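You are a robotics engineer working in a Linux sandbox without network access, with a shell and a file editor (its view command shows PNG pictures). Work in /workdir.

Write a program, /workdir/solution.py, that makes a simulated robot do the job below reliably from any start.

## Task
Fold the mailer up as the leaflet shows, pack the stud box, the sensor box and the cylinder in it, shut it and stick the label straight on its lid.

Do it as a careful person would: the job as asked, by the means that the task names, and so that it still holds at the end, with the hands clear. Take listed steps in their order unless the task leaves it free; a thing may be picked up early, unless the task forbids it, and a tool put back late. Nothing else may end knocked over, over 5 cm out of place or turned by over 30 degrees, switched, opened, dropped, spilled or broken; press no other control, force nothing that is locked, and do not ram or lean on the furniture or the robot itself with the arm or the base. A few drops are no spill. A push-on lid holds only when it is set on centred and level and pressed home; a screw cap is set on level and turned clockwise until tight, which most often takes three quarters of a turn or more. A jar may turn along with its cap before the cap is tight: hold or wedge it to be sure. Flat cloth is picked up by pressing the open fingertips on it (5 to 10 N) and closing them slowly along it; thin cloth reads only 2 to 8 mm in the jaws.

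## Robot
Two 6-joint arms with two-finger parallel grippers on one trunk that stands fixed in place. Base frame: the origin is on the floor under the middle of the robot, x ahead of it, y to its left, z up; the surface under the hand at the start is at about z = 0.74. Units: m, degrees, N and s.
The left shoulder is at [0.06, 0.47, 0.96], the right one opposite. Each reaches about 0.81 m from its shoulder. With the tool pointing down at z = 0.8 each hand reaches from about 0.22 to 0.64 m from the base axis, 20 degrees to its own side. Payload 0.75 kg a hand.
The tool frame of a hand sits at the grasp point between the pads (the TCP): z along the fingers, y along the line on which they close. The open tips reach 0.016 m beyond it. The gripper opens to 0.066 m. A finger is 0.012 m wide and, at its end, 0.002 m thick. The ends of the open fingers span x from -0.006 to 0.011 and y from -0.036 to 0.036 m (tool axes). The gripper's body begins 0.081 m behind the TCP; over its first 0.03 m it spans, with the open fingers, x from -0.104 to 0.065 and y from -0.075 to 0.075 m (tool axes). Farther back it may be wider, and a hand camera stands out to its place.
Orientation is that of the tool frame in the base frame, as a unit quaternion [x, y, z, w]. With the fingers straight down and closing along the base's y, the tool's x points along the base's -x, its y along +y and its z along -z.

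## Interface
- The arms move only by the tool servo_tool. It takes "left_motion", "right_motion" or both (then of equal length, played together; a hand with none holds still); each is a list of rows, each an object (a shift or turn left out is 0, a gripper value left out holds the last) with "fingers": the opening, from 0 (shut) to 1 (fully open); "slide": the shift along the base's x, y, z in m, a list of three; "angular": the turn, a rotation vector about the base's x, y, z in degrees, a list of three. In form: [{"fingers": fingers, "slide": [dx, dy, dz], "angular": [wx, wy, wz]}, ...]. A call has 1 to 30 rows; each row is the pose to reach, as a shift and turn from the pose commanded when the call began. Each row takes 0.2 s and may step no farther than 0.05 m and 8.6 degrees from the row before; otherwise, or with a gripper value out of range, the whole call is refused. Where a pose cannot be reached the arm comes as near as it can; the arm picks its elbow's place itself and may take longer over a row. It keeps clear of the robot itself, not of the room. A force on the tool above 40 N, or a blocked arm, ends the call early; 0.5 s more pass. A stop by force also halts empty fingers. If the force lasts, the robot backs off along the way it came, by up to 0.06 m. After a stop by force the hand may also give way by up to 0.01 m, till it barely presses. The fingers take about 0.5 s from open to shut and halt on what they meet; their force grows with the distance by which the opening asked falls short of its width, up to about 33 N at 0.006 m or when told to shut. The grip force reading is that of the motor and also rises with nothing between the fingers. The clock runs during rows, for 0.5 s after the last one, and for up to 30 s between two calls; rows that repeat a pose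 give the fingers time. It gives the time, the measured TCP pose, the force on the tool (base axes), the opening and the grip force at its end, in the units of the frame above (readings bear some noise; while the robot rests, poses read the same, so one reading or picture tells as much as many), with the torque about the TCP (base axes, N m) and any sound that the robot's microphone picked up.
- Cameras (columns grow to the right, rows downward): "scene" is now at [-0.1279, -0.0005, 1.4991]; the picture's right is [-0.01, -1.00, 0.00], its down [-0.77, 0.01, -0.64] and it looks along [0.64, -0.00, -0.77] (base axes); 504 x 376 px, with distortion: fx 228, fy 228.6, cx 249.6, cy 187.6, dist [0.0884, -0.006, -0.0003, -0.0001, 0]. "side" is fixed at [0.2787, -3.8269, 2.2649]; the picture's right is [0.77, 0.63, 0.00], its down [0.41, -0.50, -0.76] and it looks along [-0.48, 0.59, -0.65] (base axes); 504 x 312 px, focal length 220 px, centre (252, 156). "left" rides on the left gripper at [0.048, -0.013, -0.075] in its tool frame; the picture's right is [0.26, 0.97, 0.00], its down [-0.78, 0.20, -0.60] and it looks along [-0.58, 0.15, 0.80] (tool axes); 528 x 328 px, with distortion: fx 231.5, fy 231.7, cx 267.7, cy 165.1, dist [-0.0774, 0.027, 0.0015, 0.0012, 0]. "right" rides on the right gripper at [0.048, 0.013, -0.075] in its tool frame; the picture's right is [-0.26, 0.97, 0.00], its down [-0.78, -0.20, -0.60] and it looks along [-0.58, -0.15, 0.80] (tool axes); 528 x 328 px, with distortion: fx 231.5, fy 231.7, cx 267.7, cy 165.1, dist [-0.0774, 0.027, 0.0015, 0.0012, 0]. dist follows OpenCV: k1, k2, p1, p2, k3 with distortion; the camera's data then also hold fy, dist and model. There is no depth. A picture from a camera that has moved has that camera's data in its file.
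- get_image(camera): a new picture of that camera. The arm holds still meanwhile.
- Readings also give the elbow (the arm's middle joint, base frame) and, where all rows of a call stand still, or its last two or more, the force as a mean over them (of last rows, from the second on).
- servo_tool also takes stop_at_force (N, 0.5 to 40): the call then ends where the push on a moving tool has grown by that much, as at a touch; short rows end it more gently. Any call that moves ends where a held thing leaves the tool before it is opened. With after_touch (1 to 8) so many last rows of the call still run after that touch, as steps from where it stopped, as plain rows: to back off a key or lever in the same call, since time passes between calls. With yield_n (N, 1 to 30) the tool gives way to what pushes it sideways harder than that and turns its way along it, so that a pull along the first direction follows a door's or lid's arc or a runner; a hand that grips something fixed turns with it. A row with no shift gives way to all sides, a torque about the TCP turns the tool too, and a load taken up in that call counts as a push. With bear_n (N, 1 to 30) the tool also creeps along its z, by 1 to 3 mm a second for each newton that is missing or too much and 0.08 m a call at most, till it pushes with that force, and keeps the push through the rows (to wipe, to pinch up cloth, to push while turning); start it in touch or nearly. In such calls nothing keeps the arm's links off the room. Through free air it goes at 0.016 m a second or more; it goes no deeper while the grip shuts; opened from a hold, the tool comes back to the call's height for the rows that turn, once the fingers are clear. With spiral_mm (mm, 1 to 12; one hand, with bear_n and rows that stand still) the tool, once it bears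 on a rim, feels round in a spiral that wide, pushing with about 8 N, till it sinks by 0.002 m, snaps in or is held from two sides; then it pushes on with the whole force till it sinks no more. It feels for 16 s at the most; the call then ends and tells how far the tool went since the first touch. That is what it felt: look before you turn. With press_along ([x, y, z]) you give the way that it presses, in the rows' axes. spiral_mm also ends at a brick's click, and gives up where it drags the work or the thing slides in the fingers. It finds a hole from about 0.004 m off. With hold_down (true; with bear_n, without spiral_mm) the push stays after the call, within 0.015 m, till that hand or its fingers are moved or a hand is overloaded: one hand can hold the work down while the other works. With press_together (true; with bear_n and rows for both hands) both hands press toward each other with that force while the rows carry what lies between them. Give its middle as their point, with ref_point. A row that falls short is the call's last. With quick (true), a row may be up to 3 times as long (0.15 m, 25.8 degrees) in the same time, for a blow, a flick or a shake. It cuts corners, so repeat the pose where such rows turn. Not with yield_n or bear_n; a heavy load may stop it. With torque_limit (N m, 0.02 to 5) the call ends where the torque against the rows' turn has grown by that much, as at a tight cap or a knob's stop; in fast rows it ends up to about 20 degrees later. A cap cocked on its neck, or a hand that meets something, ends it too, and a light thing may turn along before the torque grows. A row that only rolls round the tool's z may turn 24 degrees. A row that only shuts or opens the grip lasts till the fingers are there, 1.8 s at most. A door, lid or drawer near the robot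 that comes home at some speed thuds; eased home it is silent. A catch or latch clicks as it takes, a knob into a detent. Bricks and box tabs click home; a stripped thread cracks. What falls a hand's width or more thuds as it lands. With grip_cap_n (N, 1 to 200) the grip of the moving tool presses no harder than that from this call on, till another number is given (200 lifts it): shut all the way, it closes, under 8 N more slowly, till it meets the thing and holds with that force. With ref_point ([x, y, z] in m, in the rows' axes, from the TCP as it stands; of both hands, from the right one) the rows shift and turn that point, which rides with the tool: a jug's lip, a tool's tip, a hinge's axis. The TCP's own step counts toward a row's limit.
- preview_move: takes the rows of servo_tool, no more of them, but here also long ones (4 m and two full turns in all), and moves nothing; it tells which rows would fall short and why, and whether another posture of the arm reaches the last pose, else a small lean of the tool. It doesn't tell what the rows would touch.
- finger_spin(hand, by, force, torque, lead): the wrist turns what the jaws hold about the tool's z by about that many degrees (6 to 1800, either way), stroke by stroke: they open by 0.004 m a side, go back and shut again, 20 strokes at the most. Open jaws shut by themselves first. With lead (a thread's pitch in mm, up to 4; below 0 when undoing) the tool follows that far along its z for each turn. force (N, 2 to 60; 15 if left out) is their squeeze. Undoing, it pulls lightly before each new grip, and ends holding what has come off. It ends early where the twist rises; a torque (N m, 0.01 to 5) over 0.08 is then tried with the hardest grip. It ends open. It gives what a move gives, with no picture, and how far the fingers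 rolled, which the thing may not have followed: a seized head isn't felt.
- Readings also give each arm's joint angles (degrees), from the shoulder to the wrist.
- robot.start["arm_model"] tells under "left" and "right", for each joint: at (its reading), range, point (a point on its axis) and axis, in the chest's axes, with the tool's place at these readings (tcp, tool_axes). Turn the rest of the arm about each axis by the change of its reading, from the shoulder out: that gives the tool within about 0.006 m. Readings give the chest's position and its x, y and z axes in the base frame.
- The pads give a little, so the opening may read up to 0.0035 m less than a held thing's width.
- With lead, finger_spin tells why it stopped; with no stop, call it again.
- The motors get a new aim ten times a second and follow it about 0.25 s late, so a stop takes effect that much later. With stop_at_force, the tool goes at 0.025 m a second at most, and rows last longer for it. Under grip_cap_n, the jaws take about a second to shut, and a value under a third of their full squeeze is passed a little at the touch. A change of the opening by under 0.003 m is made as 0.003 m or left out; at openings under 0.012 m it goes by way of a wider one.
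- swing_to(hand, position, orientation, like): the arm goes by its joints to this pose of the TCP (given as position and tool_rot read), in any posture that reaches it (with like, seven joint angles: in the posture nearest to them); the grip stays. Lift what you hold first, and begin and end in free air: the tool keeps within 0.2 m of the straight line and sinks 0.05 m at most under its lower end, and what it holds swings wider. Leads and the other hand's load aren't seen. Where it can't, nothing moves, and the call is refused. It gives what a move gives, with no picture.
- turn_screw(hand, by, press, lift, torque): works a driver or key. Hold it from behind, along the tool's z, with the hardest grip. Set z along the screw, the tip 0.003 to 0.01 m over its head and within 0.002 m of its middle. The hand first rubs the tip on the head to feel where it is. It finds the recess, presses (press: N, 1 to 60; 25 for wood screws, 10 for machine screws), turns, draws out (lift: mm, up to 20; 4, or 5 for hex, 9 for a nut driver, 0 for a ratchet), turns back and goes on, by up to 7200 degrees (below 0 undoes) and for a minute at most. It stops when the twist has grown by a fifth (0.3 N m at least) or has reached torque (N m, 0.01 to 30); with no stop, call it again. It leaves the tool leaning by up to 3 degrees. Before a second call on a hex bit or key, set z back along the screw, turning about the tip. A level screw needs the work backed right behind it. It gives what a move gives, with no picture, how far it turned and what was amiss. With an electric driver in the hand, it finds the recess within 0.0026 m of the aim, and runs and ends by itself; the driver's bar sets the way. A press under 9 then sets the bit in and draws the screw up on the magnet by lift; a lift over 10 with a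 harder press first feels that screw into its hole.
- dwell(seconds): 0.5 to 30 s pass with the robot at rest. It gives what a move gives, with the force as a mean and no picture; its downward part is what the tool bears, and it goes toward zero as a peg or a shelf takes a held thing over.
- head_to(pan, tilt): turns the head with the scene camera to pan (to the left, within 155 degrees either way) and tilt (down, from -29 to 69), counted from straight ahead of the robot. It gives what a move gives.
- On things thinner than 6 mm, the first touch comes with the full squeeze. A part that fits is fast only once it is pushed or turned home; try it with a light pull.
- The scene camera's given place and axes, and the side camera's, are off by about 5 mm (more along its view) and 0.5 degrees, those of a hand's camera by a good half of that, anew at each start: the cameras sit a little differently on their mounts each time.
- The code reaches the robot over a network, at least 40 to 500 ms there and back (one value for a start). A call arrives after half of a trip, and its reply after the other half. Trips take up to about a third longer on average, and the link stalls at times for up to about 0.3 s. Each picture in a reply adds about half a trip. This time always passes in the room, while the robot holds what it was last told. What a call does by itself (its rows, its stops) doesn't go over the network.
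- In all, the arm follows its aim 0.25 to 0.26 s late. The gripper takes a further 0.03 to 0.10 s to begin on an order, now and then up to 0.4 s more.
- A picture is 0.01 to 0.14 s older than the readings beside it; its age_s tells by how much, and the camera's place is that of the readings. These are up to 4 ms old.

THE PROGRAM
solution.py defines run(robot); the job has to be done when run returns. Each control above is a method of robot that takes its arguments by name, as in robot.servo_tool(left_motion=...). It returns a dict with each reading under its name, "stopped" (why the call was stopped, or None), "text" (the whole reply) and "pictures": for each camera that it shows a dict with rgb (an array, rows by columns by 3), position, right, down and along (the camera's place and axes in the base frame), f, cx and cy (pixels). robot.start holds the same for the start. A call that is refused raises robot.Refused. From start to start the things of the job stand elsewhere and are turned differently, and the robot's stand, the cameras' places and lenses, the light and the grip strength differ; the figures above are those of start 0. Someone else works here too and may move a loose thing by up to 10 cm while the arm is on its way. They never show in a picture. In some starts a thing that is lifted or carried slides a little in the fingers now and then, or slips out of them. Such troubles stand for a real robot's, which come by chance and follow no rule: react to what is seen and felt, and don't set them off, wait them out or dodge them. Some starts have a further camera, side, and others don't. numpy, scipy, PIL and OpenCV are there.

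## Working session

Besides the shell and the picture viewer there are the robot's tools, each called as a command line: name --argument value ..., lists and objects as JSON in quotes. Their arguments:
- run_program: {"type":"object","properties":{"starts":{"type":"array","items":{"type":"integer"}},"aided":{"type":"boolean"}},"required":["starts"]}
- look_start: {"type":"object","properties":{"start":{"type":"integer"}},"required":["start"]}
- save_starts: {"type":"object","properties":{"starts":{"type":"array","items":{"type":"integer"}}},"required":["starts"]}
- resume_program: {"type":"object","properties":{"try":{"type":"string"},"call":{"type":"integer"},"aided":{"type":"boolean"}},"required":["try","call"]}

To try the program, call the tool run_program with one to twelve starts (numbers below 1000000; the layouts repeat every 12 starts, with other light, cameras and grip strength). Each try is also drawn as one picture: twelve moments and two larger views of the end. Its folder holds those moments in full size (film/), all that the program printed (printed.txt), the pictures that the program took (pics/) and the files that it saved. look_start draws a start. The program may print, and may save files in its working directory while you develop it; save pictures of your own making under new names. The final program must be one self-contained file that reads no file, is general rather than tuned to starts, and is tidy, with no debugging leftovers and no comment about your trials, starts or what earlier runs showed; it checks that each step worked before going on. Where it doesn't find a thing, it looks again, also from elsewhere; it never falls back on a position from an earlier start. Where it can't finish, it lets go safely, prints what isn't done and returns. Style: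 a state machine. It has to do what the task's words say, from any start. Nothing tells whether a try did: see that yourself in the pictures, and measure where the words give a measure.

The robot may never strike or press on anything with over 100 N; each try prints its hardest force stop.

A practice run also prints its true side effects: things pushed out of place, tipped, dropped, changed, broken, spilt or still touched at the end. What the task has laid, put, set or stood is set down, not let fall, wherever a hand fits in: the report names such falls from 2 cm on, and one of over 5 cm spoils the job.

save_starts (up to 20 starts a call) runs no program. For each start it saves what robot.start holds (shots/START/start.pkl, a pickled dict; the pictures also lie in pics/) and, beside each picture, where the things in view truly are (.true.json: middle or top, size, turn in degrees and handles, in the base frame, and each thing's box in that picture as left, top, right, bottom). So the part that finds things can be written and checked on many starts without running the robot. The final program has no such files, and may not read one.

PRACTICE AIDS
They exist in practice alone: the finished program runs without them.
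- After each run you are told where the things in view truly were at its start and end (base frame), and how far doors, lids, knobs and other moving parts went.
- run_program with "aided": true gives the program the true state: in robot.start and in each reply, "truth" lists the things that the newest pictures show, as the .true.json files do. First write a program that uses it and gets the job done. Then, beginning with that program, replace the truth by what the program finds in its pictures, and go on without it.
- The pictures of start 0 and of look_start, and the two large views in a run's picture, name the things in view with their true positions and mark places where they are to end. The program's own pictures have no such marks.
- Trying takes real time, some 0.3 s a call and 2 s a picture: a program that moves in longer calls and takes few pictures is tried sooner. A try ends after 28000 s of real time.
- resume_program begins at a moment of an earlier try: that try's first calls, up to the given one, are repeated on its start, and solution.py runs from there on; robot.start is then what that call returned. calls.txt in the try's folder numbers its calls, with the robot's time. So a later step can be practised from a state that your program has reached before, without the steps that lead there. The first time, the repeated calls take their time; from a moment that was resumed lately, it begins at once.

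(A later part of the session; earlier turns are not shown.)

```bash
cd /workdir; cat src/50_hand.py src/65_pack.py src/70_shut.py src/75_label.py; cat dev/harness.py; cat dev/lg.sh dev/r.sh build.sh
```

```text
# ---------------------------------------------------------------- hands at a thing

NO_LOAD = np.zeros(3)
OUTWARD = np.array([0.0, 1.0])
MIRROR = {side: np.diag([1.0, SIGN[side], 1.0]) for side in SIDES}


def pad(axes, toward, opening):
    """The tip of the pad, in the tool frame, of the finger that lies toward a direction."""
    return TIP + [0, np.sign(axes[:, 1] @ np.r_[toward, 0][:3]) * opening * MM / 2, 0]


class Hand:
    """One hand, or both alike, moved in the frame of a thing: in mm, mirrored so that Y points to the hand's side."""

    def __init__(self, hands, bench, thing, *sides):
        self.hands, self.bench, self.thing, self.sides = hands, bench, thing, sides
        self.side, self.arm = sides[0], hands[sides[0]]

    def at(self, thing):
        return Hand(self.hands, self.bench, thing, *self.sides)

    def pose(self, point, axes, at=TIP, side=None):
        m = MIRROR[side or self.side]
        return self.thing.place.pose(m @ point, m @ axes @ m, m @ at)

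    def where(self, at=TIP):
        m = MIRROR[self.side]
        return m @ self.thing.place.local(self.arm.tip(m @ at))

    def axes(self):
        m = MIRROR[self.side]
        return m @ self.thing.place.R.T @ self.arm.pose(self.arm.goal)[1] @ m

    def opening(self):
        return min(self.hands[side].width for side in self.sides) / MM

    def lag(self):
        """How far (mm) the fingertips are from where they are meant to be."""
        return np.linalg.norm(self.arm.miss()) / MM

    def play(self, plans, openings=None, load=None, **options):
        fingers = None if openings is None else dict.fromkeys(plans, np.asarray(openings) * MM)
        loads = None if load is None else {s: np.asarray(load, float) @ MIRROR[s] @ self.thing.place.R.T for s in plans}
        self.hands.play(plans, fingers, loads, **options)

    def stay(self, rows, **options):
        self.play({side: [self.hands[side].goal] * rows for side in self.sides}, **options)

    def trace(self, steps, at, speed):
        return self.hands.trace({s: [self.pose(step[0], step[1], at, s) for step in steps] for s in self.sides}, speed * MM)

    def go(self, *steps, at=TIP, opening=None, speed=120, **options):
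        """Moves the tool's point `at` through (point, tool axes) steps, bearing a load or loads in turn."""
        self.play(self.trace(steps, at, speed)[0], opening, **options)

    def sweep(self, *steps, speed=60, **options):
        """Moves through (point, tool axes, opening) steps, with the fingers keeping pace."""
        plans, counts = self.trace(steps, TIP, speed)
        openings = np.interp(np.arange(1, sum(counts) + 1), np.cumsum([0] + counts), [self.opening()] + [s[2] for s in steps])
        self.play(plans, openings, **options)

    def shift(self, *shifts, opening=None, speed=120, **options):
        """Moves through shifts from where the hand is meant to be, without turning."""
        paths = {}
        for side in self.sides:
            p, R = self.hands[side].pose(self.hands[side].goal)
            paths[side] = [(p + self.thing.place.R @ MIRROR[side] @ shift * MM, R) for shift in shifts]
        self.play(self.hands.trace(paths, speed * MM)[0], opening, **options)

    def back_off(self, distance, **options):
        self.shift(-distance * self.axes()[:, 2], **options)

    def travel(self, point, axes, opening=None, at=TIP, **options):
        """Goes through free air, round whatever is in the way."""
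        for side in self.sides:
            self.travel_to(side, self.pose(point, axes, at, side), opening, **options)

    def travel_to(self, side, pose, opening=None, **options):
        arm = self.hands[side]
        goal = arm.stretch(pose[0] + pose[1] @ TIP, pose[1], arm.natural(*pose))
        router = Router(self.hands, side, self.bench.blocks(), max(arm.width, (opening or 0) * MM))
        self.play({side: router.route(arm.goal, goal)}, opening, **options)
        if np.linalg.norm(arm.miss()) > 7 * MM:
            self.hands.settle([side], 3 * MM)

    def grip(self, opening, cap=200, rows=0):
        """Sets the opening: at once, or little by little over so many rows."""
        self.stay(max(rows, 3), openings=np.linspace(self.opening(), opening, rows + 1)[1:] if rows else opening, grip_cap_n=cap)

    def settle(self):
        self.hands.settle(self.sides)

    def press(self, load):
        """From a pose that just touches: bears on the work with a force, without sliding."""
        self.stay(3, load=load)

    def relax(self):
        """Takes the load off where the hand is."""
        self.play({side: [self.hands[side].q.copy()] for side in self.sides}, load=NO_LOAD)

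    def pin(self, x, y, axes, opening, load=(0, 0, -10)):
        """Pins the card to the bench with the fingertips."""
        self.go(([x, y, 30], axes), ([x, y, 12], axes), opening=opening)
        self.settle()
        self.go(([x, y, CARD + 1], axes), speed=30)
        self.press(load)

    def let_go(self, *shifts):
        self.relax()
        self.shift([0, 0, 8], *shifts)

    def lift_edge(self, edge, outward, axes, opening, steps, loads):
        """Slides a fingertip along the bench against an edge of the card, and carries that edge through the steps.

        The pull of the bench is eased off slowly, so that the finger is hard against the edge before it rises."""
        edge, out, at = np.r_[edge, 0], np.r_[outward, 0], pad(axes, outward, opening)
        self.travel(edge + 6 * out + [0, 0, 50], axes, opening, at)
        self.go((edge + 6 * out + [0, 0, 9], axes), at=at)
        self.settle()
        self.go((edge + 6 * out, axes), at=at, speed=20, load=[NO_LOAD, [0, 0, -3]])
        self.go((edge - out, axes), at=at, speed=12, load=[*loads[0][:2], -3])
        self.go(steps[0], at=at, load=loads[0], stride=1.2 * MM)
        found = out * np.clip((self.where(at) - steps[0][0]) @ out, -4, 4)
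        self.go(*[(point + found, axes) for point, axes in steps[1:]], at=at, speed=50, load=loads[1:])


# ---------------------------------------------------------------- the things to pack

BERTHS = {'stud box': (-4, 0), 'sensor box': (52, -13), 'cylinder': (-56, 13)}     # Y in the mailer, and the hand's lean
GRIP_HEIGHT = 6.5                             # of the fingertips over an item's underside
Held = collections.namedtuple('Held', 'name size place x axes')     # an item, where it was taken from, and how


def outline(name, place):
    """Points round the rim of an item, on the bench."""
    length, width, _ = ITEMS[name]
    return place.world([[x * length / 2, y * width / 2, 0] for x in (-1, -0.5, 0, 0.5, 1) for y in (-1, 0, 1)])


def distance_to_blank(name, place, mailer):
    points = mailer.local(outline(name, place))
    return min(-cv2.pointPolygonTest(np.float32(panel[3]), (x, y), True) for panel in PANELS.values() for x, y, _ in points)


def distance_to_items(bench, name, place):
    others = {n: b for n, b in bench.blocks().items() if n in ITEMS and n != name}
    points = outline(name, place) + [0, 0, 8 * MM]
    return gaps(points, np.zeros(len(points)), others).min() / MM if others else np.inf


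def item_grasps(hand, name):
    """The ways to take an item by its long sides, the roomiest first: room (m), point along the item and tool axes."""
    place, blocks, grasps = hand.thing.place, hand.bench.blocks(without=[name, 'bench']), []
    for yaw, lean, roll, x in itertools.product((0, 180), (0, -12, 12, -24, 24), (0, -11, 11), (0, -12, 12)):
        axes = attitude(yaw, lean, roll)
        postures = [hand.arm.reach(*hand.pose([x, 0, z], axes)) for z in (7, 80)]
        if all(q is not None and -120 < np.degrees(q[5]) < 160 for q in postures):
            room = gaps(*hand.arm.spheres(postures, (ITEMS[name][1] + 15) * MM), blocks)[:, 1:].min()
            handiness = abs(wrap(place.angle + yaw)) / 90 + abs(lean) / 4 + abs(roll) + abs(x) / 3
            grasps.append((min(room, 12 * MM) - handiness * 0.5 * MM, x, axes))
    return sorted(grasps, key=lambda grasp: -grasp[0])


def choose_item_grasp(hand, name):
    """The point and tool axes of the roomiest way to take an item that the robot allows with some margin."""
    for _, x, axes in item_grasps(hand, name)[:20]:
        poses = [hand.pose([x, 0, z], axes) for z in (82, 45, 7)]
        postures = [hand.arm.reach(p + [-6 * MM, 3 * MM, 0], R) for p, R in poses]
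        if all(q is not None for q in postures) and hand.hands.allows(hand.side, postures):
            return x, axes
    hand.thing.place = None
    raise Trouble('the %s is out of reach' % name)


def cargo_spheres(name, x):
    length, width, _ = ITEMS[name]
    return np.array([(TIP[0] / MM - x + f * length / 2, y * (width / 2 - 8), 14, 12)
                     for f in (-0.85, -0.3, 0.3, 0.85) for y in (-1, 1)]) * MM


def grip_pose(x, axes):
    """The origin and axes of a gripped item in the tool frame."""
    level = pointing(axes[:, 2] * [1, 0, 1], axes[:, 0] * [1, 0, 1])
    return TIP - level.T @ [x, 0, GRIP_HEIGHT] * MM, level.T


def slant(grip):
    """The angle by which the wrist leans toward the lid when a gripped item lies level in the box."""
    return np.degrees(np.arctan(grip[1][2, 0] / grip[1][0, 0]))


def spots_near(place):
    """Places at the side of the bench for an item, the handiest first."""
    spots = [Place(x, y, place.angle + turn) for x in np.arange(0.30, 0.59, 0.02) for y in np.arange(0.32, 0.52, 0.02)
             for turn in (0, wrap(-place.angle, 180), wrap(90 - place.angle, 180))]
    return sorted(spots, key=lambda spot: np.linalg.norm(spot.origin - place.origin) + abs(spot.angle - place.angle) * MM)


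def is_free(hand, name, spot, x, axes):
    """Whether a held item can be set down at a place, and taken up from there again."""
    q = hand.arm.reach(*hand.at(Thing(spot)).pose([x, 0, GRIP_HEIGHT], axes))
    return (q is not None and abs(q[5] - hand.arm.goal[5]) < 2 and distance_to_items(hand.bench, name, spot) > 35
            and gaps(*hand.arm.spheres(q, 66 * MM), hand.bench.blocks([name, 'bench', *PANELS])).min() > 8 * MM)


def choose_berth(name, packed, grip):
    """The fingertips' point and the tool axes that set a held item in its berth, on top of whatever lies there."""
    (y, lean), width, floor = BERTHS[name], ITEMS[name][1], CARD
    for other, place in packed.items():
        across = outline(other, place)[:, 1] / MM
        if across.min() < y + width / 2 - 6 and across.max() > y - width / 2 + 6:
            floor = CARD + ITEMS[other][2]
    axes = attitude(0, slant(grip), lean)
    offset = axes @ (grip[0] - TIP) / MM
    return np.array([4 - offset[0], y, floor + GRIP_HEIGHT - 0.5 + width / 2 * np.sin(np.radians(abs(lean)))]), axes


def way_into_box(hand, berth, axes):
    """Steps that keep a held item low, and the wrist clear of the lid's wing, till it is over its berth."""
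    (x0, y0, _), (x, y, z) = hand.where(), berth
    return [([x0, max(y0, 275), 40], hand.axes())] + [(point, axes) for point in (
        [x - 10, 275, 40], [x - 10, 160, 42], [x - 8, 145, 95], [x, y, 95])]


# ---------------------------------------------------------------- shutting the lid

def on_lid(lid, point, axes):
    """A point and tool axes that are given on the flat blank, as they are with the lid at an angle."""
    R, t = panel_frames({'back': 90, 'lid': lid})['lid']
    return R @ point + t, R @ axes


def beside(lean, tilt, yaw=0):
    """Tool axes on the flat blank: the wrist leans outward, then swings toward the flap."""
    return rot('x', -lean) @ attitude(yaw, tilt)


WING_CREASE = np.array([185, 87, CARD / 2])
FLAP_CREASE = np.array([229.5, 55, CARD / 2])


def flap_pose(lid, flap, out=0):
    axes = rot('y', -flap) @ beside(90, 12 - flap / 12, 180)
    return on_lid(lid, polar(FLAP_CREASE, [1, 0], 40, flap) - out * axes[:, 2], axes)


def wedge(lid, flap, span=40, out=0):
    """Fingers astride the edge between lid and flap, from the side. Touching both at span from it, they set the flap's angle."""
    axes, half = rot('y', 90 - flap / 2) @ beside(90, np.interp(lid, [-45, 20], [6, 22]), 180), np.radians(90 - flap / 2)
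    point = polar([229.5, 62, CARD / 2], [1, 0], span * np.cos(half) - 5, 90 + flap / 2) - out * axes[:, 2]
    return (*on_lid(lid, point, axes), min(2 * span * np.sin(half) + CARD / np.cos(half), 66))


def open_lid(hand, lid, flap):
    """Takes a half-shut lid by its flap and bends it far back, so that it stays open."""
    hand.travel(*flap_pose(lid, flap, 100), 40)
    hand.go(flap_pose(lid, flap))
    hand.grip(0, rows=5)
    if hand.opening() > 1:
        hand.go(*[flap_pose(angle, 70) for angle in [*np.linspace(lid, -88, 9)[1:], -70, -50, -30]])
    hand.grip(30)
    hand.back_off(100)


def fold_flap(hand, lid, flap):
    """Takes the tuck flap from the side and bends it far over."""
    hand.travel(*flap_pose(lid, flap, 100), 60 - flap / 3)
    hand.go(flap_pose(lid, flap))
    hand.grip(0, rows=5)
    if hand.opening() > 1:
        hand.go(*[flap_pose(lid, angle) for angle in [*np.linspace(flap, 138, 7)[1:], 110, 75]])
    hand.grip(30)
    hand.back_off(100)


def bend_wings(hand, lid):
    """Takes flat wings by their faces and bends them till they stay half up."""
    def wing(angle, radius=20, lean=None):
        return on_lid(lid, polar(WING_CREASE, OUTWARD, radius, angle), beside(90 - angle if lean is None else lean, 75 + lid))

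    hand.travel(*wing(20, 130, 65), 60)
    hand.go(wing(10, 70, 65), wing(20, 22, 65), speed=100)
    hand.grip(0, rows=5)
    hand.go(*[wing(angle) for angle in (40, 60, 82, 60, 45)], speed=100)
    hand.grip(40)
    hand.go(wing(45, 100), speed=100)


def squeeze_wings(hand, lid):
    """Squeezes half-raised wings flat onto the lid; they spring back to upright."""
    def side(y, height):
        return on_lid(lid, [180, y, height], beside(88, 20))

    def over(angle):
        _, y, height = polar(WING_CREASE, OUTWARD, 38, angle)
        height = max(height + 1, 4)
        return (*side(y, (height - 3) / 2), height + 3)

    hand.travel(*side(175, 15), 32)
    hand.go(side(140, 10), speed=100)
    hand.sweep(*[over(angle) for angle in (45, 60, 90, 110, 130, 145, 160)], (*side(48, 3), 0))
    hand.hands.dwell(1)
    hand.grip(66, rows=5)
    hand.go(side(58, 29), side(185, 29), speed=100)


def swing_lid(hand, lid, flap):
    """Brings the lid over, with the flap held in."""
    hand.travel(*wedge(lid - 2, flap, 30, 100)[:2], 66)
    hand.go(wedge(lid - 2, flap, 30)[:2])
    angles = np.linspace(lid, np.clip(lid + 55, 20, 45), 5)
    hand.sweep(wedge(lid, 75, 36), *map(wedge, angles[1:], (84, 94, 108, 120)), speed=100, load=[0, 0, -3])
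    hand.settle()


def tuck_flap(hand):
    """Lowers the lid till the flap's rim is behind the front wall; if the rim lands on that wall, bends it farther."""
    for held in (122, 131):
        hand.sweep(wedge(45, held), wedge(54, held), wedge(63, held - 2, 38), wedge(71, 112, 28), speed=80,
                   load=[[0, 0, -3]] * 3 + [NO_LOAD])
        if hand.lag() < 11:
            return
    hand.sweep(wedge(45, 112))
    raise Trouble('the flap does not go in')


def on_lid_top(lid):
    return on_lid(lid, [205, 25, -1], DOWN)[0], attitude(-90, 0, 25)


# ---------------------------------------------------------------- the label

LID_TOP = 66.0                                # height of the shut lid in mm
LABEL_GOAL = (0, -20)                         # where the leaflet shows the label's middle on the shut mailer
LABEL_GRIP = np.array([-28, 37, 0.0])         # where the fingertips take it, on the part that overhangs the feeder
DABBING = attitude(-90, 0, 20)


class LabelGrasp:
    """A way to take the label from the hand's own side, with one finger over it and one under it."""

    def __init__(self, side, heading, pitch, flip):
        self.side, self.heading, self.pitch, self.flip = side, heading, pitch, flip
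        self.point = LABEL_GRIP.copy()

    def step(self, height, pitch=None, back=0):
        """Point and tool axes in the label's frame."""
        along = rot('z', -self.heading) @ rot('y', self.pitch if pitch is None else pitch) @ [1, 0, 0]
        return self.point + [0, 0, height] - back * along, pointing(along, self.flip * np.cross(along, [0, 0, 1]))

    def taking(self):
        return [self.step(2, back=42), self.step(3), self.step(60)]

    def laying(self):
        return [self.step(height, pitch, back) for height, pitch, back in
                ((80, 10, 0), (45, 8, -4), (32, 8, -4), (22, 10, -2), (13, 14, 0), (5, 24, 0), (16, 24, 27), (55, 24, 75))]


def label_goal(mailer):
    return Place(*mailer.world([*LABEL_GOAL, 0])[:2], mailer.angle, mailer.rise + LID_TOP * MM)


def choose_label_grasp(hands, bench):
    """The roomiest way to take the label that also lets it be laid on the lid."""
    blocks = bench.blocks(without=['label', 'lid', 'flap'])
    robot = {name: blocks.pop(name) for name in ('deck', 'left base', 'right base')}
    goal, options = Thing(label_goal(bench.mailer.place)), []
    for grasp in [LabelGrasp(*g) for g in itertools.product(SIDES, range(40, 116, 5), (22, 30, 38), (1, -1))]:
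        hand = Hand(hands, bench, bench.label, grasp.side)
        poses = [hand.pose(*s) for s in grasp.taking()]
        poses += [(p - [5 * MM, 0, 0], R) for p, R in poses[::-1]] + [hand.at(goal).pose(*s) for s in grasp.laying()[::2]]
        postures = list(itertools.takewhile(lambda q: q is not None, (hand.arm.reach(*pose) for pose in poses)))
        if len(postures) == len(poses) and all(q[4] > np.radians(12) and max(abs(q[[3, 5]])) < np.radians(160) for q in postures):
            taking = gaps(*hand.arm.spheres(postures[:3], 24 * MM), blocks).min() / MM
            laying = gaps(*hand.arm.spheres(postures[6:], 0), blocks)[:, 10:].min() / MM
            aside = gaps(*hand.arm.spheres(postures[6:], 0), robot).min() / MM
            if taking > 4 and laying > -2:
                options.append((min(taking, 9) + min(laying, 4) + min(aside + 6, 0) - abs(grasp.heading - 75) / 20 - grasp.pitch / 3
                                - 3 * (grasp.side == 'left') + grasp.flip / 2, grasp, postures[:6]))
    for _, grasp, postures in sorted(options, key=lambda option: -option[0]):
        if hands.allows(grasp.side, postures):
            return grasp
    raise Trouble('there is no way to take the label')


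def dab(hand, y):
    """Presses the label down with both fingertips, one near each long edge."""
    hand.go(([0, y, 14], DABBING))
    hand.settle()
    hand.go(([0, y, 2], DABBING), speed=30)
    hand.press([0, 0, -5])


# ================= development harness
import pickle, os, sys, time, traceback
np.set_printoptions(precision=1, suppress=True, linewidth=200)
TRUE={'back wall':'back','front wall':'front','lid':'lid','tuck flap':'flap','outer wall':'outer','wall top':'top','inner wall':'inner','lid wing':'wing'}
def short(n): return ''.join(w[0] for w in n.split()).capitalize() if ' ' in n else n[:2]
LOG=[None]
def log(*a):
    if LOG[0] is None: LOG[0]=open('log.txt','w')
    LOG[0].write(' '.join(map(str,a))+'\n'); LOG[0].flush()
class Spy:
    def __init__(s,robot,n=0): s.r=robot; s.start=robot.start; s.Refused=robot.Refused; s.n=n; s.truth={}; s.fresh={}; s.note(robot.start); s.t=0
    def note(s,r):
        if 'truth' in r:
            s.fresh={t['name']:dict(t,n=s.n) for t in r['truth']}; s.truth.update(s.fresh)
        s.t=r.get('time_s',getattr(s,'t',0))
    def __getattr__(s,k):
        f=getattr(s.r,k)
        def g(**kw):
            s.n+=1; r=f(**kw); s.note(r)
            if k=='get_image': c=kw['camera']; PICS.append((c,{k:(np.asarray(v,np.uint8) if k=='rgb' else v) for k,v in r['pictures'][c].items()},{h:(a.q,a.width) for h,a in JOB[0].hands.arms.items()}))
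            if 'text' in r:
                for l in r['text'].split('\n'):
                    if not l.startswith(('left_','right_','chest','head','time','taken','truth')) and 'allow a turn' not in l and 'would fall short' not in l: log('   [%d] %s'%(s.n,l[:170]))
            return r
        return g
OFF=[0,0]
def tplace(t,turn=0): return Place(t['centre'][0]+OFF[0],t['centre'][1]+OFF[1],wrap(t['yaw']+turn))
def tc(t): return np.array(t['centre'])+[*OFF,0]
def tfolds(truth):
    o={}
    for n,t in truth.items():
        if 'now' in t and n.startswith('mailer '):
            n=n[7:]; p=''
            if n.startswith(('left','right')): p,n=n.split(' ',1); p+=' '
            o[p+TRUE.get(n,n)]=t['now']
    return o
LAST={}
def tell(job,tag=''):
    H=job.hands; spy=H.robot; place=job.mailer.place; s=''
    if place is None: return log(spy.n,tag)
    m=spy.fresh.get('mailer')
    if m: s='m(%.0f,%.0f,%.0f,a%.0f,t%.0f)'%(*place.local(tc(m)),wrap(m['yaw']+90-place.angle),m['tilt'])
    f=tfolds(spy.truth); ch={k:v for k,v in f.items() if abs(v-LAST.get(k,0))>=2}; LAST.update(ch)
    log('%d %s'%(spy.n,tag),s,' '.join('%s=%.0f'%(short(k),v) for k,v in sorted(ch.items())),'|',
          ' '.join('%s(%.0f,%.0f,%.0f)e(%.0f,%.0f,%.0f)f(%.0f,%.0f,%.0f)w%.0f'%(h[0],*place.local(H[h].tip()),*(H[h].miss()@place.R*1000),*(H[h].force@place.R),H[h].width*1000) for h in MOVED))
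MOVED=[]
PICS=[]
def dump(job,tag,extra=None):
    b=job.bench; spy=job.hands.robot
    P=lambda p:p and (p.x,p.y,p.angle,p.rise)
    pickle.dump(dict(tag=tag,n=spy.n,views=list(PICS),truth=dict(spy.truth),mailer=P(b.mailer.place),folds=dict(b.folds),label=P(b.label.place),locked=set(b.locked),
        items={k:P(v.place) for k,v in b.items.items()},arms={h:(a.q,a.cal,a.width,a.load) for h,a in job.hands.arms.items()},extra=extra,bal=job.eyes.balances,se=job.eyes.scene_error),open('see_%04d.pkl'%spy.n,'wb')); PICS.clear()
def spy_eyes(job):
    spy=job.hands.robot; E=job.eyes
    def vs(p,name,turn=0):
        t=spy.truth.get(name)
        if not p or not t: return '%s'%p
        return '%s true(%.0f,%.0f,%.0f,a%.1f,t%.0f)%s'%(p,*p.local(tc(t)),wrap(t['yaw']+turn-p.angle,180),t['tilt'],'' if t.get('n',0)>spy.n-8 else ' stale')
    def hook(name,after):
        f=getattr(E,name)
        def g(*a,**k):
            r=f(*a,**k); after(r,*a,**k); return r
        setattr(E,name,g)
    def cal(r,views):
        p=job.mailer.place
        if 'mailer' in spy.truth: t=spy.truth['mailer']; OFF[:]=p.x-t['centre'][0],p.y-t['centre'][1]
        log('  cal',vs(p,'mailer',90),'off',np.array(OFF)*1000,*[np.degrees(job.hands[h].cal[:6]) for h in SIDES]); dump(job,'cal')
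    def item(r,name,views,*a,**k):
        log('  item',spy.n,name,len(views),vs(r,name))
        if PICS: dump(job,'item',name)
    def label(r,views,*a,**k):
        log('  label',spy.n,[v.name for v in views],vs(r,'label',90),r and '%.0f'%(r.rise*1000)); dump(job,'label')
    hook('calibrate',cal); hook('find_item',item); hook('find_label',label)
    hook('find_held_label',lambda r,v,a,g:(log('  heldlabel',spy.n,r and a.relative(r),vs(a,'label',90)),dump(job,'heldlabel',((a.x,a.y,a.angle,a.rise),g))))
    hook('find_blank',lambda r,v:log('  blank',vs(r,'mailer',90)))
    hook('find_held',lambda r,n,s,g:(log('  held',n,r),dump(job,'helditem',(n,g))))
    see=E.see_mailer
    def see_mailer(changed):
        b=job.bench; before=(b.mailer.place,dict(b.folds))
        try: see(changed)
        finally:
            after=(b.mailer.place,dict(b.folds)); b.mailer.place=before[0]; b.folds.update(before[1]); dump(job,'mailer',changed); b.mailer.place=after[0]; b.folds.update(after[1])
        tf=tfolds({k:v for k,v in spy.truth.items() if v.get('n',0)>=spy.n-4}); f=dict(b.folds); MOVED[:]=[]
        for s in SIDES:
            if s+' top' in tf and s+' inner' in tf: tf[s+' inner']+=tf[s+' top']-f[s+' top']; tf[s+' top']=f[s+' top']
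        tell(job,'SEE %s '%b.mailer.place+' '.join('%s%s:%.0f'%('!'*bool(abs(f[n]-tf.get(n,f[n]))>8),short(n),f[n])+('/%.0f'%tf[n] if abs(f[n]-tf.get(n,f[n]))>3 else '') for n in f if n in changed and (len(changed)<9 or abs(f[n])>5) or abs(f[n]-tf.get(n,f[n]))>8)+' ;')
    E.see_mailer=see_mailer
def freeze(o):
    if isinstance(o,(Place,Thing,Arm,Bench,LabelGrasp)): return ('@',type(o).__name__,freeze(vars(o)))
    if isinstance(o,dict): return {k:freeze(v) for k,v in o.items()}
    if isinstance(o,(list,tuple)): return type(o)(freeze(v) for v in o)
    return o
def thaw(o):
    if isinstance(o,tuple) and len(o)==3 and isinstance(o[0],str) and o[0]=='@':
        x=object.__new__(globals()[o[1]]); vars(x).update(thaw(o[2])); return x
    if isinstance(o,dict): return {k:thaw(v) for k,v in o.items()}
    if isinstance(o,(list,tuple)): return type(o)(thaw(v) for v in o)
    return o
def save(job,state):
    keep={k:v for k,v in vars(job).items() if k not in('hands','bench','eyes','mailer','folds','left','right','both')}
    eyes={k:v for k,v in vars(job.eyes).items() if k in('balances','scene_error')}
    pickle.dump(freeze(dict(state=state,n=job.hands.robot.n,arms=job.hands.arms,bench=job.bench,keep=keep,eyes=eyes,clicks=job.hands.clicks,off=OFF,truth=job.hands.robot.truth,sig=sig(job.hands.reply))),open('ck_%04d.pkl'%job.hands.robot.n,'wb'))
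def sig(r): return tuple(r['left_position'])+tuple(r['right_position'])
JOB=[None]
def make(robot):
    """a job, from the checkpoint that matches the moment if there is one"""
    import glob
    job=JOB[0]=Job(Spy(robot)); state='survey'
    if robot.start.get('time_s',1)>0.5 and RESUME:
        fs=['/workdir/runs/%s/ck_%04d.pkl'%r for r in RESUME]
        for f in [min(fs,key=lambda f:np.abs(np.subtract(pickle.load(open(f,'rb'))['sig'],sig(robot.start))).sum())]:
            log('resumed',f); d=thaw(pickle.load(open(f,'rb'))); state=d['state']; job.hands.robot.n=d['n']; job.hands.clicks=d['clicks']; OFF[:]=d.get('off',[0,0])
            job.hands.robot.truth={**d['truth'],**job.hands.robot.truth}
            for h in SIDES: vars(job.hands[h]).update(vars(d['arms'][h]))
            b=d['bench']; job.mailer.place=b.mailer.place; job.folds.update(b.folds)
            vars(job.bench).update({k:v for k,v in vars(b).items() if k not in('mailer','folds')}); vars(job).update(d['keep']); vars(job.eyes).update(d['eyes']); job.visits=collections.Counter(job.visits); job.troubles=collections.Counter()
    spy_eyes(job)
    play=Hands.play
    def played(self,plans,*a,**k):
        MOVED[:]=list(plans); who=[f.name for f in traceback.extract_stack()[:-1] if f.name not in('play','played','stay','<lambda>','go','move','shift')][-2:]
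        w=''
        if job.mailer.place:
            B=job.bench.blocks(['bench','label',*PANELS])
            for h,plan in plans.items():
                g=gaps(*self[h].spheres(plan,self[h].width),B).min((0,1))
                w+=''.join(' !%s:%s %.0f'%(h[0],n,x*1000) for n,x in zip(B,g) if x<-.004 and not (n in ITEMS and ('item' in ''.join(who) or 'room' in ''.join(who) or 'pack' in ''.join(who))))
        try: play(self,plans,*a,**k)
        finally:
            if self.stops: MOVED[:]=SIDES
            if w or 'settle' not in who: tell(job,'.'.join(who)+w)
    Hands.play=played
    return job,state
RESUME=None
def drive(job,state,stop='done',begin=None,most=6):
    global print
    state=begin or state; path=[]; t0=time.time(); real=print; spy=job.hands.robot
    def print(*a):
        real('@%d'%spy.n,*[str(x)[:110] for x in a]); log('TROUBLE',*a)
        if sys.exc_info()[0]: log(' '.join('%s:%d'%(f.name,f.lineno) for f in traceback.extract_tb(sys.exc_info()[2])))
    try:
        while state not in('done',stop):
            save(job,state); log('=== %s call %d t=%.0f'%(state,spy.n,spy.t)); path.append('%s@%d'%(state,spy.n))
            if sum(job.troubles.values())>most: raise Trouble('enough')
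            state=job.step(state)
        save(job,state); path.append('%s@%d'%(state,spy.n))
    except Exception as e:
        log(traceback.format_exc()); path.append('FAIL@%d %r'%(spy.n,e))
        for c in ('scene','left','right'): spy.get_image(camera=c)
    real(' '.join(path[-3:]),'t=%.0f real=%.0f'%(spy.t,time.time()-t0))
#!/bin/bash
# lg.sh try from-call [to-call]
awk -v a=$2 -v b=${3:-9999} '{n=$1+0; if($1=="===")n=$(NF-1)+0; if(n>0)c=n; if(c>=a&&c<=b)print}' /workdir/runs/$1/log.txt | grep -v '^  File\|^    [a-z~^]\|^Traceback\|^ *[~^]*$' | sed 's/travel.travel_to/T/; s/(0,0,[12],a-\?0,t0)//' | cut -c1-${W:-150}
#!/bin/bash
# r.sh "drive args" try:call ...   builds solution.py for resuming
cd /workdir; A=$1; shift; echo -n "RESUME=[" > dev/a0.py; for r in "$@"; do echo -n "('${r%:*}',${r#*:})," >> dev/a0.py; done; echo "]" >> dev/a0.py
echo -e "def run(robot):\n    drive(*make(robot)$A)" >> dev/a0.py; ./build.sh dev/a0.py
#!/bin/bash
cd /workdir; cat src/*.py dev/harness.py "$1" > solution.py && python3 -c "import ast;ast.parse(open('solution.py').read())"
```

```bash
cd /workdir; for s in 144 149 150; do echo "#### $s"; grep -E '^===|TROUBLE' runs/098_start$s/log.txt | cut -c1-120 | head -60; done
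```

```text
#### 144
=== survey call 0 t=0
=== make room call 29 t=47
=== make room call 55 t=109
=== make room call 75 t=140
=== square up call 80 t=146
=== square up call 95 t=166
=== square up call 111 t=187
=== back wall call 111 t=187
=== move up call 154 t=266
=== move up call 168 t=287
=== front wall call 168 t=287
=== right ears call 209 t=359
=== left side call 240 t=419
=== left lock call 301 t=531
=== right side call 363 t=626
TROUBLE right side: the right side does not stay up
=== right side call 422 t=726
TROUBLE right side: the right inner wall could not be gripped
=== right side call 449 t=768
TROUBLE right side: the right inner wall could not be gripped
=== right side call 477 t=817
TROUBLE right side: the right inner wall could not be gripped
=== right side call 505 t=861
TROUBLE right side: the right inner wall could not be gripped
=== right side call 532 t=909
TROUBLE right side: the right inner wall could not be gripped
TROUBLE not done: the mailer is not folded up; the stud box is not packed; the sensor box is not packed; the cylinder is
#### 149
=== survey call 0 t=0
=== make room call 29 t=47
=== square up call 40 t=89
=== square up call 56 t=112
=== back wall call 56 t=112
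=== move up call 99 t=195
=== move up call 115 t=219
=== move up call 131 t=240
=== front wall call 131 t=240
=== right ears call 176 t=319
=== left side call 207 t=381
=== left lock call 265 t=496
=== right side call 326 t=598
=== right lock call 373 t=691
TROUBLE right lock: the right wall did not lock
=== right side call 414 t=760
=== right lock call 428 t=781
TROUBLE right lock: the right wall did not lock
=== right side call 470 t=854
=== right lock call 480 t=871
TROUBLE right lock: the right wall did not lock
=== right side call 520 t=940
=== right lock call 530 t=957
TROUBLE right lock: the right wall did not lock
=== right side call 569 t=1030
=== right lock call 581 t=1049
TROUBLE right lock: the right wall did not lock
=== right side call 619 t=1116
=== right lock call 630 t=1133
TROUBLE right lock: the right wall did not lock
TROUBLE not done: the mailer is not folded up; the stud box is not packed; the sensor box is not packed; the cylinder is
#### 150
=== survey call 0 t=0
=== make room call 29 t=46
=== make room call 54 t=106
=== square up call 59 t=113
=== square up call 75 t=136
=== back wall call 75 t=136
=== move up call 117 t=215
=== move up call 133 t=238
=== front wall call 133 t=238
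=== right ears call 173 t=310
=== left side call 204 t=370
=== left lock call 266 t=490
=== right side call 329 t=587
=== right lock call 370 t=669
=== pack call 406 t=734
=== pack call 426 t=762
=== pack call 448 t=793
=== pack call 471 t=824
=== flap call 471 t=824
=== wings call 490 t=869
=== shut call 514 t=926
=== take label call 537 t=979
=== lay label call 551 t=1014
TROUBLE lay label: a move was cut short (out of reach)
=== lay label call 569 t=1036
TROUBLE lay label: a move was cut short (out of reach)
=== lay label call 585 t=1050
TROUBLE lay label: a move was cut short (out of reach)
=== lay label call 599 t=1063
TROUBLE lay label: a move was cut short (out of reach)
=== lay label call 615 t=1078
TROUBLE lay label: a move was cut short (out of reach)
=== lay label call 629 t=1090
TROUBLE lay label: a move was cut short (out of reach)
TROUBLE not done: the label is not stuck on
```

```bash
cd /workdir; W=190 dev/lg.sh 098_start144 350 425
```

```text
350 seat_side_wall.press m(10,4,1,a-3,t0) Li=86 Lt=94 | l(0,93,65)e(0,-0,-1)f(-0,1,14)w20
351 let_go.relax m(10,4,1,a-3,t0)  | l(1,93,66)e(0,-0,0)f(1,-1,6)w20
352 seat_side_wall.let_go m(10,5,2,a-3,t0)  | l(1,92,106)e(0,-1,0)f(0,1,-3)w20
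353 T m(11,5,2,a-4,t0) ba=87 | l(-3,225,150)e(-0,-0,0)f(4,-2,-0)w66
356 SEE (0.4206, 0.0865, -5.1)  ; m(1,1,2,a0,t0)  | 
357 left_lock.relax m(31,15,3,a-16,t1) Rbe=68 | r(29,-98,39)e(2,2,1)f(-4,-6,0)w2
358 left_lock.grip m(34,17,1,a-18,t0)  | r(31,-96,40)e(3,4,2)f(-1,-1,1)w30
359 left_lock.back_off m(34,17,1,a-18,t0)  | r(10,-102,83)e(0,1,-1)f(4,7,-2)w30
360 T m(34,17,1,a-18,t0)  | r(22,-223,148)e(2,1,-1)f(5,4,-1)w66
363 SEE (0.4551, 0.1000, -22.4) fr:88 ba:87 !Rbe:87/67 ; m(1,0,1,a-1,t0)  | 
=== right side call 363 t=626
364 T m(1,0,1,a-1,t0)  | l(-0,93,102)e(-0,-2,2)f(-5,1,1)w34
365 hold_box.hold_side_wall m(1,0,1,a-1,t0)  | l(-1,93,37)e(-1,-2,1)f(1,1,2)w34
368 hold_side_wall.grip m(1,-4,2,a0,t0)  | l(0,94,36)e(-0,-0,0)f(4,-1,0)w8
369 step.right_side m(2,1,3,a0,t0)  | l(0,96,37)e(0,1,0)f(3,-3,-0)w8
370 step.right_side m(1,1,2,a0,t0)  | l(-1,96,35)e(-1,1,0)f(-0,0,4)w8
371 T m(0,1,2,a0,t0)  | r(2,-223,150)e(2,2,-0)f(5,4,-1)w66
374 SEE (0.3538, 0.1270, 0.9)  ; m(1,-0,1,a-1,t0)  | 
375 T m(1,-0,1,a-1,t0)  | r(5,-210,60)e(5,5,6)f(-0,-0,2)w42
378 lift_inner_wall.lift_edge m(1,-0,1,a-1,t0)  | r(1,-216,15)e(1,-1,2)f(0,1,2)w42
381 lift_inner_wall.lift_edge m(1,-0,1,a-1,t0)  | r(1,-216,4)e(1,-1,-0)f(-0,-1,7)w42
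382 lift_inner_wall.lift_edge m(2,1,1,a-1,t0)  | r(0,-209,4)e(0,-0,-0)f(-4,-15,5)w44
383 lift_inner_wall.lift_edge m(2,2,1,a-1,t0)  | r(0,-207,7)e(0,-1,-3)f(1,-10,-3)w44
384 lift_inner_wall.lift_edge m(2,3,1,a-1,t0) Ri=22 Ro=12 Rt=44 | r(-2,-151,58)e(-2,-2,-8)f(-5,-8,1)w42
385 lift.lift_inner_wall m(2,3,1,a-1,t0) Ri=8 Ro=-0 Rt=18 | r(0,-203,66)e(0,-0,-2)f(4,5,-2)w42
386 T m(2,2,1,a-1,t0)  | r(-2,-225,148)e(1,-0,-2)f(4,6,-1)w66
389 SEE (0.3546, 0.1289, 0.7) Rt:19 Ri:10 ; m(1,0,1,a-1,t0)  | 
390 crease_side.press m(1,0,1,a-1,t0)  | l(2,96,35)e(0,3,0)f(-2,3,14)w8
391 T m(1,0,1,a-1,t0)  | r(-10,-220,71)e(0,0,1)f(2,0,2)w56
392 crease_side.pinch_inner_wall m(1,0,1,a-1,t0)  | r(0,-197,22)e(0,-1,0)f(-3,-3,3)w56
393 pinch_inner_wall.sweep m(1,-1,1,a-1,t0) Ri=23 Ro=3 Rt=38 | r(1,-182,33)e(1,0,-0)f(0,-1,-2)w3
394 crease_side.crease_side_wall m(14,8,14,a3,t8) Li=89 Lt=91 Rbe=70 Ri=-14 Ro=26 Rt=90 | r(21,-128,93)e(21,-30,-13)f(-9,-35,0)w8
395 crease_side_wall.grip m(2,4,2,a-1,t0) Li=92 Lt=89 Rbe=87 Rfe=88 Ri=-4 Ro=74 Rt=35 | r(2,-102,96)e(2,-4,-9)f(-2,-7,-2)w8
396 crease_side.crease_side_wall m(2,4,1,a-1,t0) Rbe=83 Rfe=85 Ri=-2 Ro=46 Rt=99 | r(3,-103,65)e(3,-5,0)f(-1,-5,10)w30
397 crease_side_wall.relax m(2,4,1,a-1,t0) Ri=6 Ro=44 Rt=95 | r(4,-105,65)e(1,-2,-0)f(-3,-2,4)w30
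398 crease_side_wall.grip m(3,4,1,a0,t0) Rbe=81 Ri=-6 Ro=36 Rt=106 | r(6,-111,65)e(3,-8,-0)f(-9,-17,9)w20
399 crease_side.crease_side_wall m(3,4,1,a0,t0) Ri=-11 Ro=32 Rt=117 | r(6,-112,60)e(6,-14,-4)f(-2,-11,13)w20
403 crease_side_wall.grip m(2,6,1,a-1,t0) Ri=-17 Ro=40 | r(4,-101,65)e(-0,1,2)f(6,-10,14)w23
404 crease_side.crease_side_wall m(-3,8,1,a-4,t0) Rbe=78 Ri=-4 Ro=-0 Rt=122 | r(-10,-125,48)e(-10,14,-1)f(7,2,7)w11
405 crease_side_wall.grip m(-4,4,1,a-3,t0) Ri=2 Ro=8 Rt=108 | r(-17,-122,46)e(-17,16,-3)f(3,3,-1)w45
406 crease_side_wall.back_off m(-4,4,1,a-3,t0) Ri=-0 Rt=73 | r(-40,-137,118)e(-23,16,-14)f(3,5,-2)w44
407 T m(-3,3,1,a-3,t0)  | r(-26,-210,135)e(-23,15,-15)f(3,3,-2)w66
411 SEE (0.3509, 0.1318, -1.6) Ro:19 Rt:37 !Ri:54/36 ; m(1,0,1,a-0,t0)  | 
TROUBLE right side: the right side does not stay up
step:2353 right_side:2134 crease_side:1910
412 attempt.relax m(1,0,1,a-0,t0)  | r(10,-226,152)e(0,0,1)f(3,4,-1)w66
413 attempt.grip m(1,0,1,a-0,t0)  | r(10,-227,152)e(0,-0,1)f(3,3,-1)w66
414 attempt.back_off m(1,0,1,a1,t0)  | r(10,-246,219)e(-1,-1,1)f(-1,0,-3)w66
415 attempt.relax m(1,0,1,a1,t0)  | l(-0,96,34)e(-0,0,0)f(2,-2,4)w8
416 attempt.grip m(1,0,1,a1,t0)  | l(-1,98,33)e(-1,3,-0)f(0,-1,1)w34
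417 attempt.back_off m(1,0,1,a1,t0)  | l(-15,93,104)e(-1,-1,1)f(0,1,-4)w34
418 T m(1,0,1,a1,t0)  | l(-6,224,151)e(1,-1,1)f(5,-2,-1)w66
419 T m(1,0,1,a1,t0) Ro=18 | r(6,-225,151)e(0,-0,1)f(1,1,1)w66
422 SEE (0.3501, 0.1322, -1.4) fr:92 ba:87 li:-44 Ro:19 Rt:33 Ri:44/39 Rfe:81 !Rbe:91/78 ; m(2,-0,1,a0,t0)  | 
=== right side call 422 t=726
423 T m(2,-0,1,a0,t0)  | l(0,95,100)e(0,-0,-0)f(-3,3,1)w34
424 hold_box.hold_side_wall m(2,-0,1,a0,t0)  | l(-1,95,37)e(-1,-0,1)f(-0,-0,2)w34
```

```bash
cd /workdir; W=170 dev/lg.sh 098_start144 298 356
```

```text
299 SEE (0.4080, 0.0745, 0.5) Lo:45 Lt:32 Li:1 ; m(0,1,1,a-1,t0)  | 
300 let_go.relax m(0,1,1,a-1,t0)  | r(-10,-34,5)e(-0,0,0)f(5,5,-1)w54
301 left_side.let_go m(0,1,1,a-1,t0)  | r(-10,-35,82)e(0,-0,-2)f(0,1,-3)w54
=== left lock call 301 t=531
302 T m(0,1,1,a-1,t0)  | r(-1,-225,148)e(1,-0,-2)f(5,4,-0)w66
305 SEE (0.4081, 0.0748, 0.4) fr:76 Rfe:81/84 ; m(-0,0,1,a-0,t0)  | 
306 T m(-0,0,1,a-0,t0)  | r(-45,-101,89)e(-1,-1,0)f(-3,-4,1)w36
307 left_lock.upright_end_wall m(-0,0,1,a-0,t0)  | r(-28,-99,41)e(4,1,1)f(-2,-4,1)w36
308 upright_end_wall.sweep m(-0,2,1,a-0,t0) Rfe=90 | r(-31,-95,40)e(1,0,0)f(-3,-6,0)w2
309 upright_end_wall.grip m(1,2,2,a-0,t0)  | r(-31,-95,40)e(1,0,0)f(-3,-6,1)w2
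310 left_lock.upright_end_wall m(-1,3,1,a-0,t0) fr=92 | r(-21,-95,32)e(2,0,-1)f(-4,-7,9)w2
311 left_lock.relax m(0,3,2,a1,t0)  | r(-21,-95,31)e(1,0,-0)f(-6,-6,1)w2
312 left_lock.grip m(0,3,1,a1,t0) fr=90 Rfe=85 | r(-20,-95,31)e(2,-0,-0)f(-4,-4,1)w30
313 left_lock.back_off m(0,3,1,a1,t0)  | r(-18,-97,78)e(2,-2,-3)f(-0,-1,-3)w30
314 T m(0,3,1,a1,t0)  | r(0,-226,148)e(2,-1,-2)f(5,4,-0)w66
317 SEE (0.4072, 0.0778, 0.8) ba:67 Rbe:77 ; m(1,0,1,a0,t0)  | 
318 T m(1,0,1,a0,t0)  | r(38,-102,94)e(1,0,1)f(-7,-8,0)w36
322 left_lock.upright_end_wall m(1,0,1,a0,t0)  | r(42,-101,45)e(2,1,2)f(0,0,2)w36
323 upright_end_wall.sweep m(3,6,2,a-1,t0) Rbe=90 | r(41,-93,46)e(2,2,2)f(-7,-9,-0)w2
324 upright_end_wall.grip m(3,6,2,a-1,t0)  | r(41,-93,46)e(2,2,2)f(-6,-8,0)w2
325 left_lock.upright_end_wall m(5,7,2,a-2,t1) ba=92 | r(25,-93,35)e(2,2,3)f(5,6,6)w2
328 SEE (0.4108, 0.0822, -0.7)  ; m(1,3,2,a-0,t1)  | 
329 T m(0,2,2,a-0,t1)  | l(1,198,125)e(0,-0,1)f(5,-2,-2)w20
330 lock_side.raise_side_wall m(0,2,2,a-0,t0) Lbe=88 | l(2,193,65)e(1,-0,1)f(1,0,2)w20
331 raise_side_wall.sweep m(-1,1,1,a-0,t0) Lbe=90 Lfe=90 Li=16 Lo=90 Lt=67 | l(4,91,65)e(3,0,3)f(-3,5,5)w28
332 ease_back_wall.relax m(-1,1,2,a1,t0)  | r(23,-98,36)e(0,-1,0)f(1,1,-1)w2
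333 lock_side.ease_back_wall m(0,-0,1,a1,t0)  | r(28,-98,38)e(1,0,-0)f(-5,-7,1)w2
334 roll_side_wall.sweep m(0,-0,1,a1,t0) Li=43 Lt=99 | l(1,83,33)e(1,-2,4)f(-3,3,4)w34
335 squeeze_side_wall.sweep m(0,-1,1,a1,t0) Li=51 | l(2,83,21)e(2,-0,4)f(-3,4,5)w35
336 squeeze_side_wall.sweep m(3,-4,1,a2,t0) Li=109 Lt=71 | l(4,92,23)e(4,-3,6)f(4,-4,2)w9
337 wipe_side_wall.grip m(1,-3,2,a2,t0) Li=100 Lt=79 | l(4,93,22)e(4,-2,5)f(2,-4,-0)w30
338 lock_side.wipe_side_wall m(1,-3,2,a2,t0)  | l(1,96,28)e(1,1,-0)f(3,-2,-3)w30
   [342] heard: click, click
342 wipe_side_wall.grip m(2,-3,2,a2,t1) Lt=81 | l(2,93,30)e(2,0,1)f(-1,1,-0)w8
343 wipe_side_wall.grip m(2,-3,3,a2,t1)  | l(2,93,30)e(3,0,1)f(-2,4,-0)w9
344 lock_side.wipe_side_wall m(1,-1,1,a1,t0) Li=97 Lt=83 | l(0,95,7)e(1,0,-1)f(2,-4,7)w9
345 wipe_side_wall.relax m(2,-0,2,a1,t0)  | l(2,96,7)e(2,1,0)f(-2,1,2)w9
346 leave_side_wall.grip m(6,2,2,a-1,t0) Rbe=87 | l(3,96,7)e(2,0,0)f(-3,3,1)w30
347 lock_side.leave_side_wall m(7,3,2,a-2,t0)  | l(0,96,84)e(0,1,-1)f(-0,0,-4)w30
348 lock_side.seat_side_wall m(9,4,2,a-3,t0) Rbe=85 | l(0,94,82)e(0,1,-0)f(-4,5,0)w20
349 lock_side.seat_side_wall m(10,4,2,a-3,t0)  | l(1,93,68)e(1,-0,2)f(2,-1,3)w20
350 seat_side_wall.press m(10,4,1,a-3,t0) Li=86 Lt=94 | l(0,93,65)e(0,-0,-1)f(-0,1,14)w20
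351 let_go.relax m(10,4,1,a-3,t0)  | l(1,93,66)e(0,-0,0)f(1,-1,6)w20
352 seat_side_wall.let_go m(10,5,2,a-3,t0)  | l(1,92,106)e(0,-1,0)f(0,1,-3)w20
353 T m(11,5,2,a-4,t0) ba=87 | l(-3,225,150)e(-0,-0,0)f(4,-2,-0)w66
356 SEE (0.4206, 0.0865, -5.1)  ; m(1,1,2,a0,t0)  | 
```

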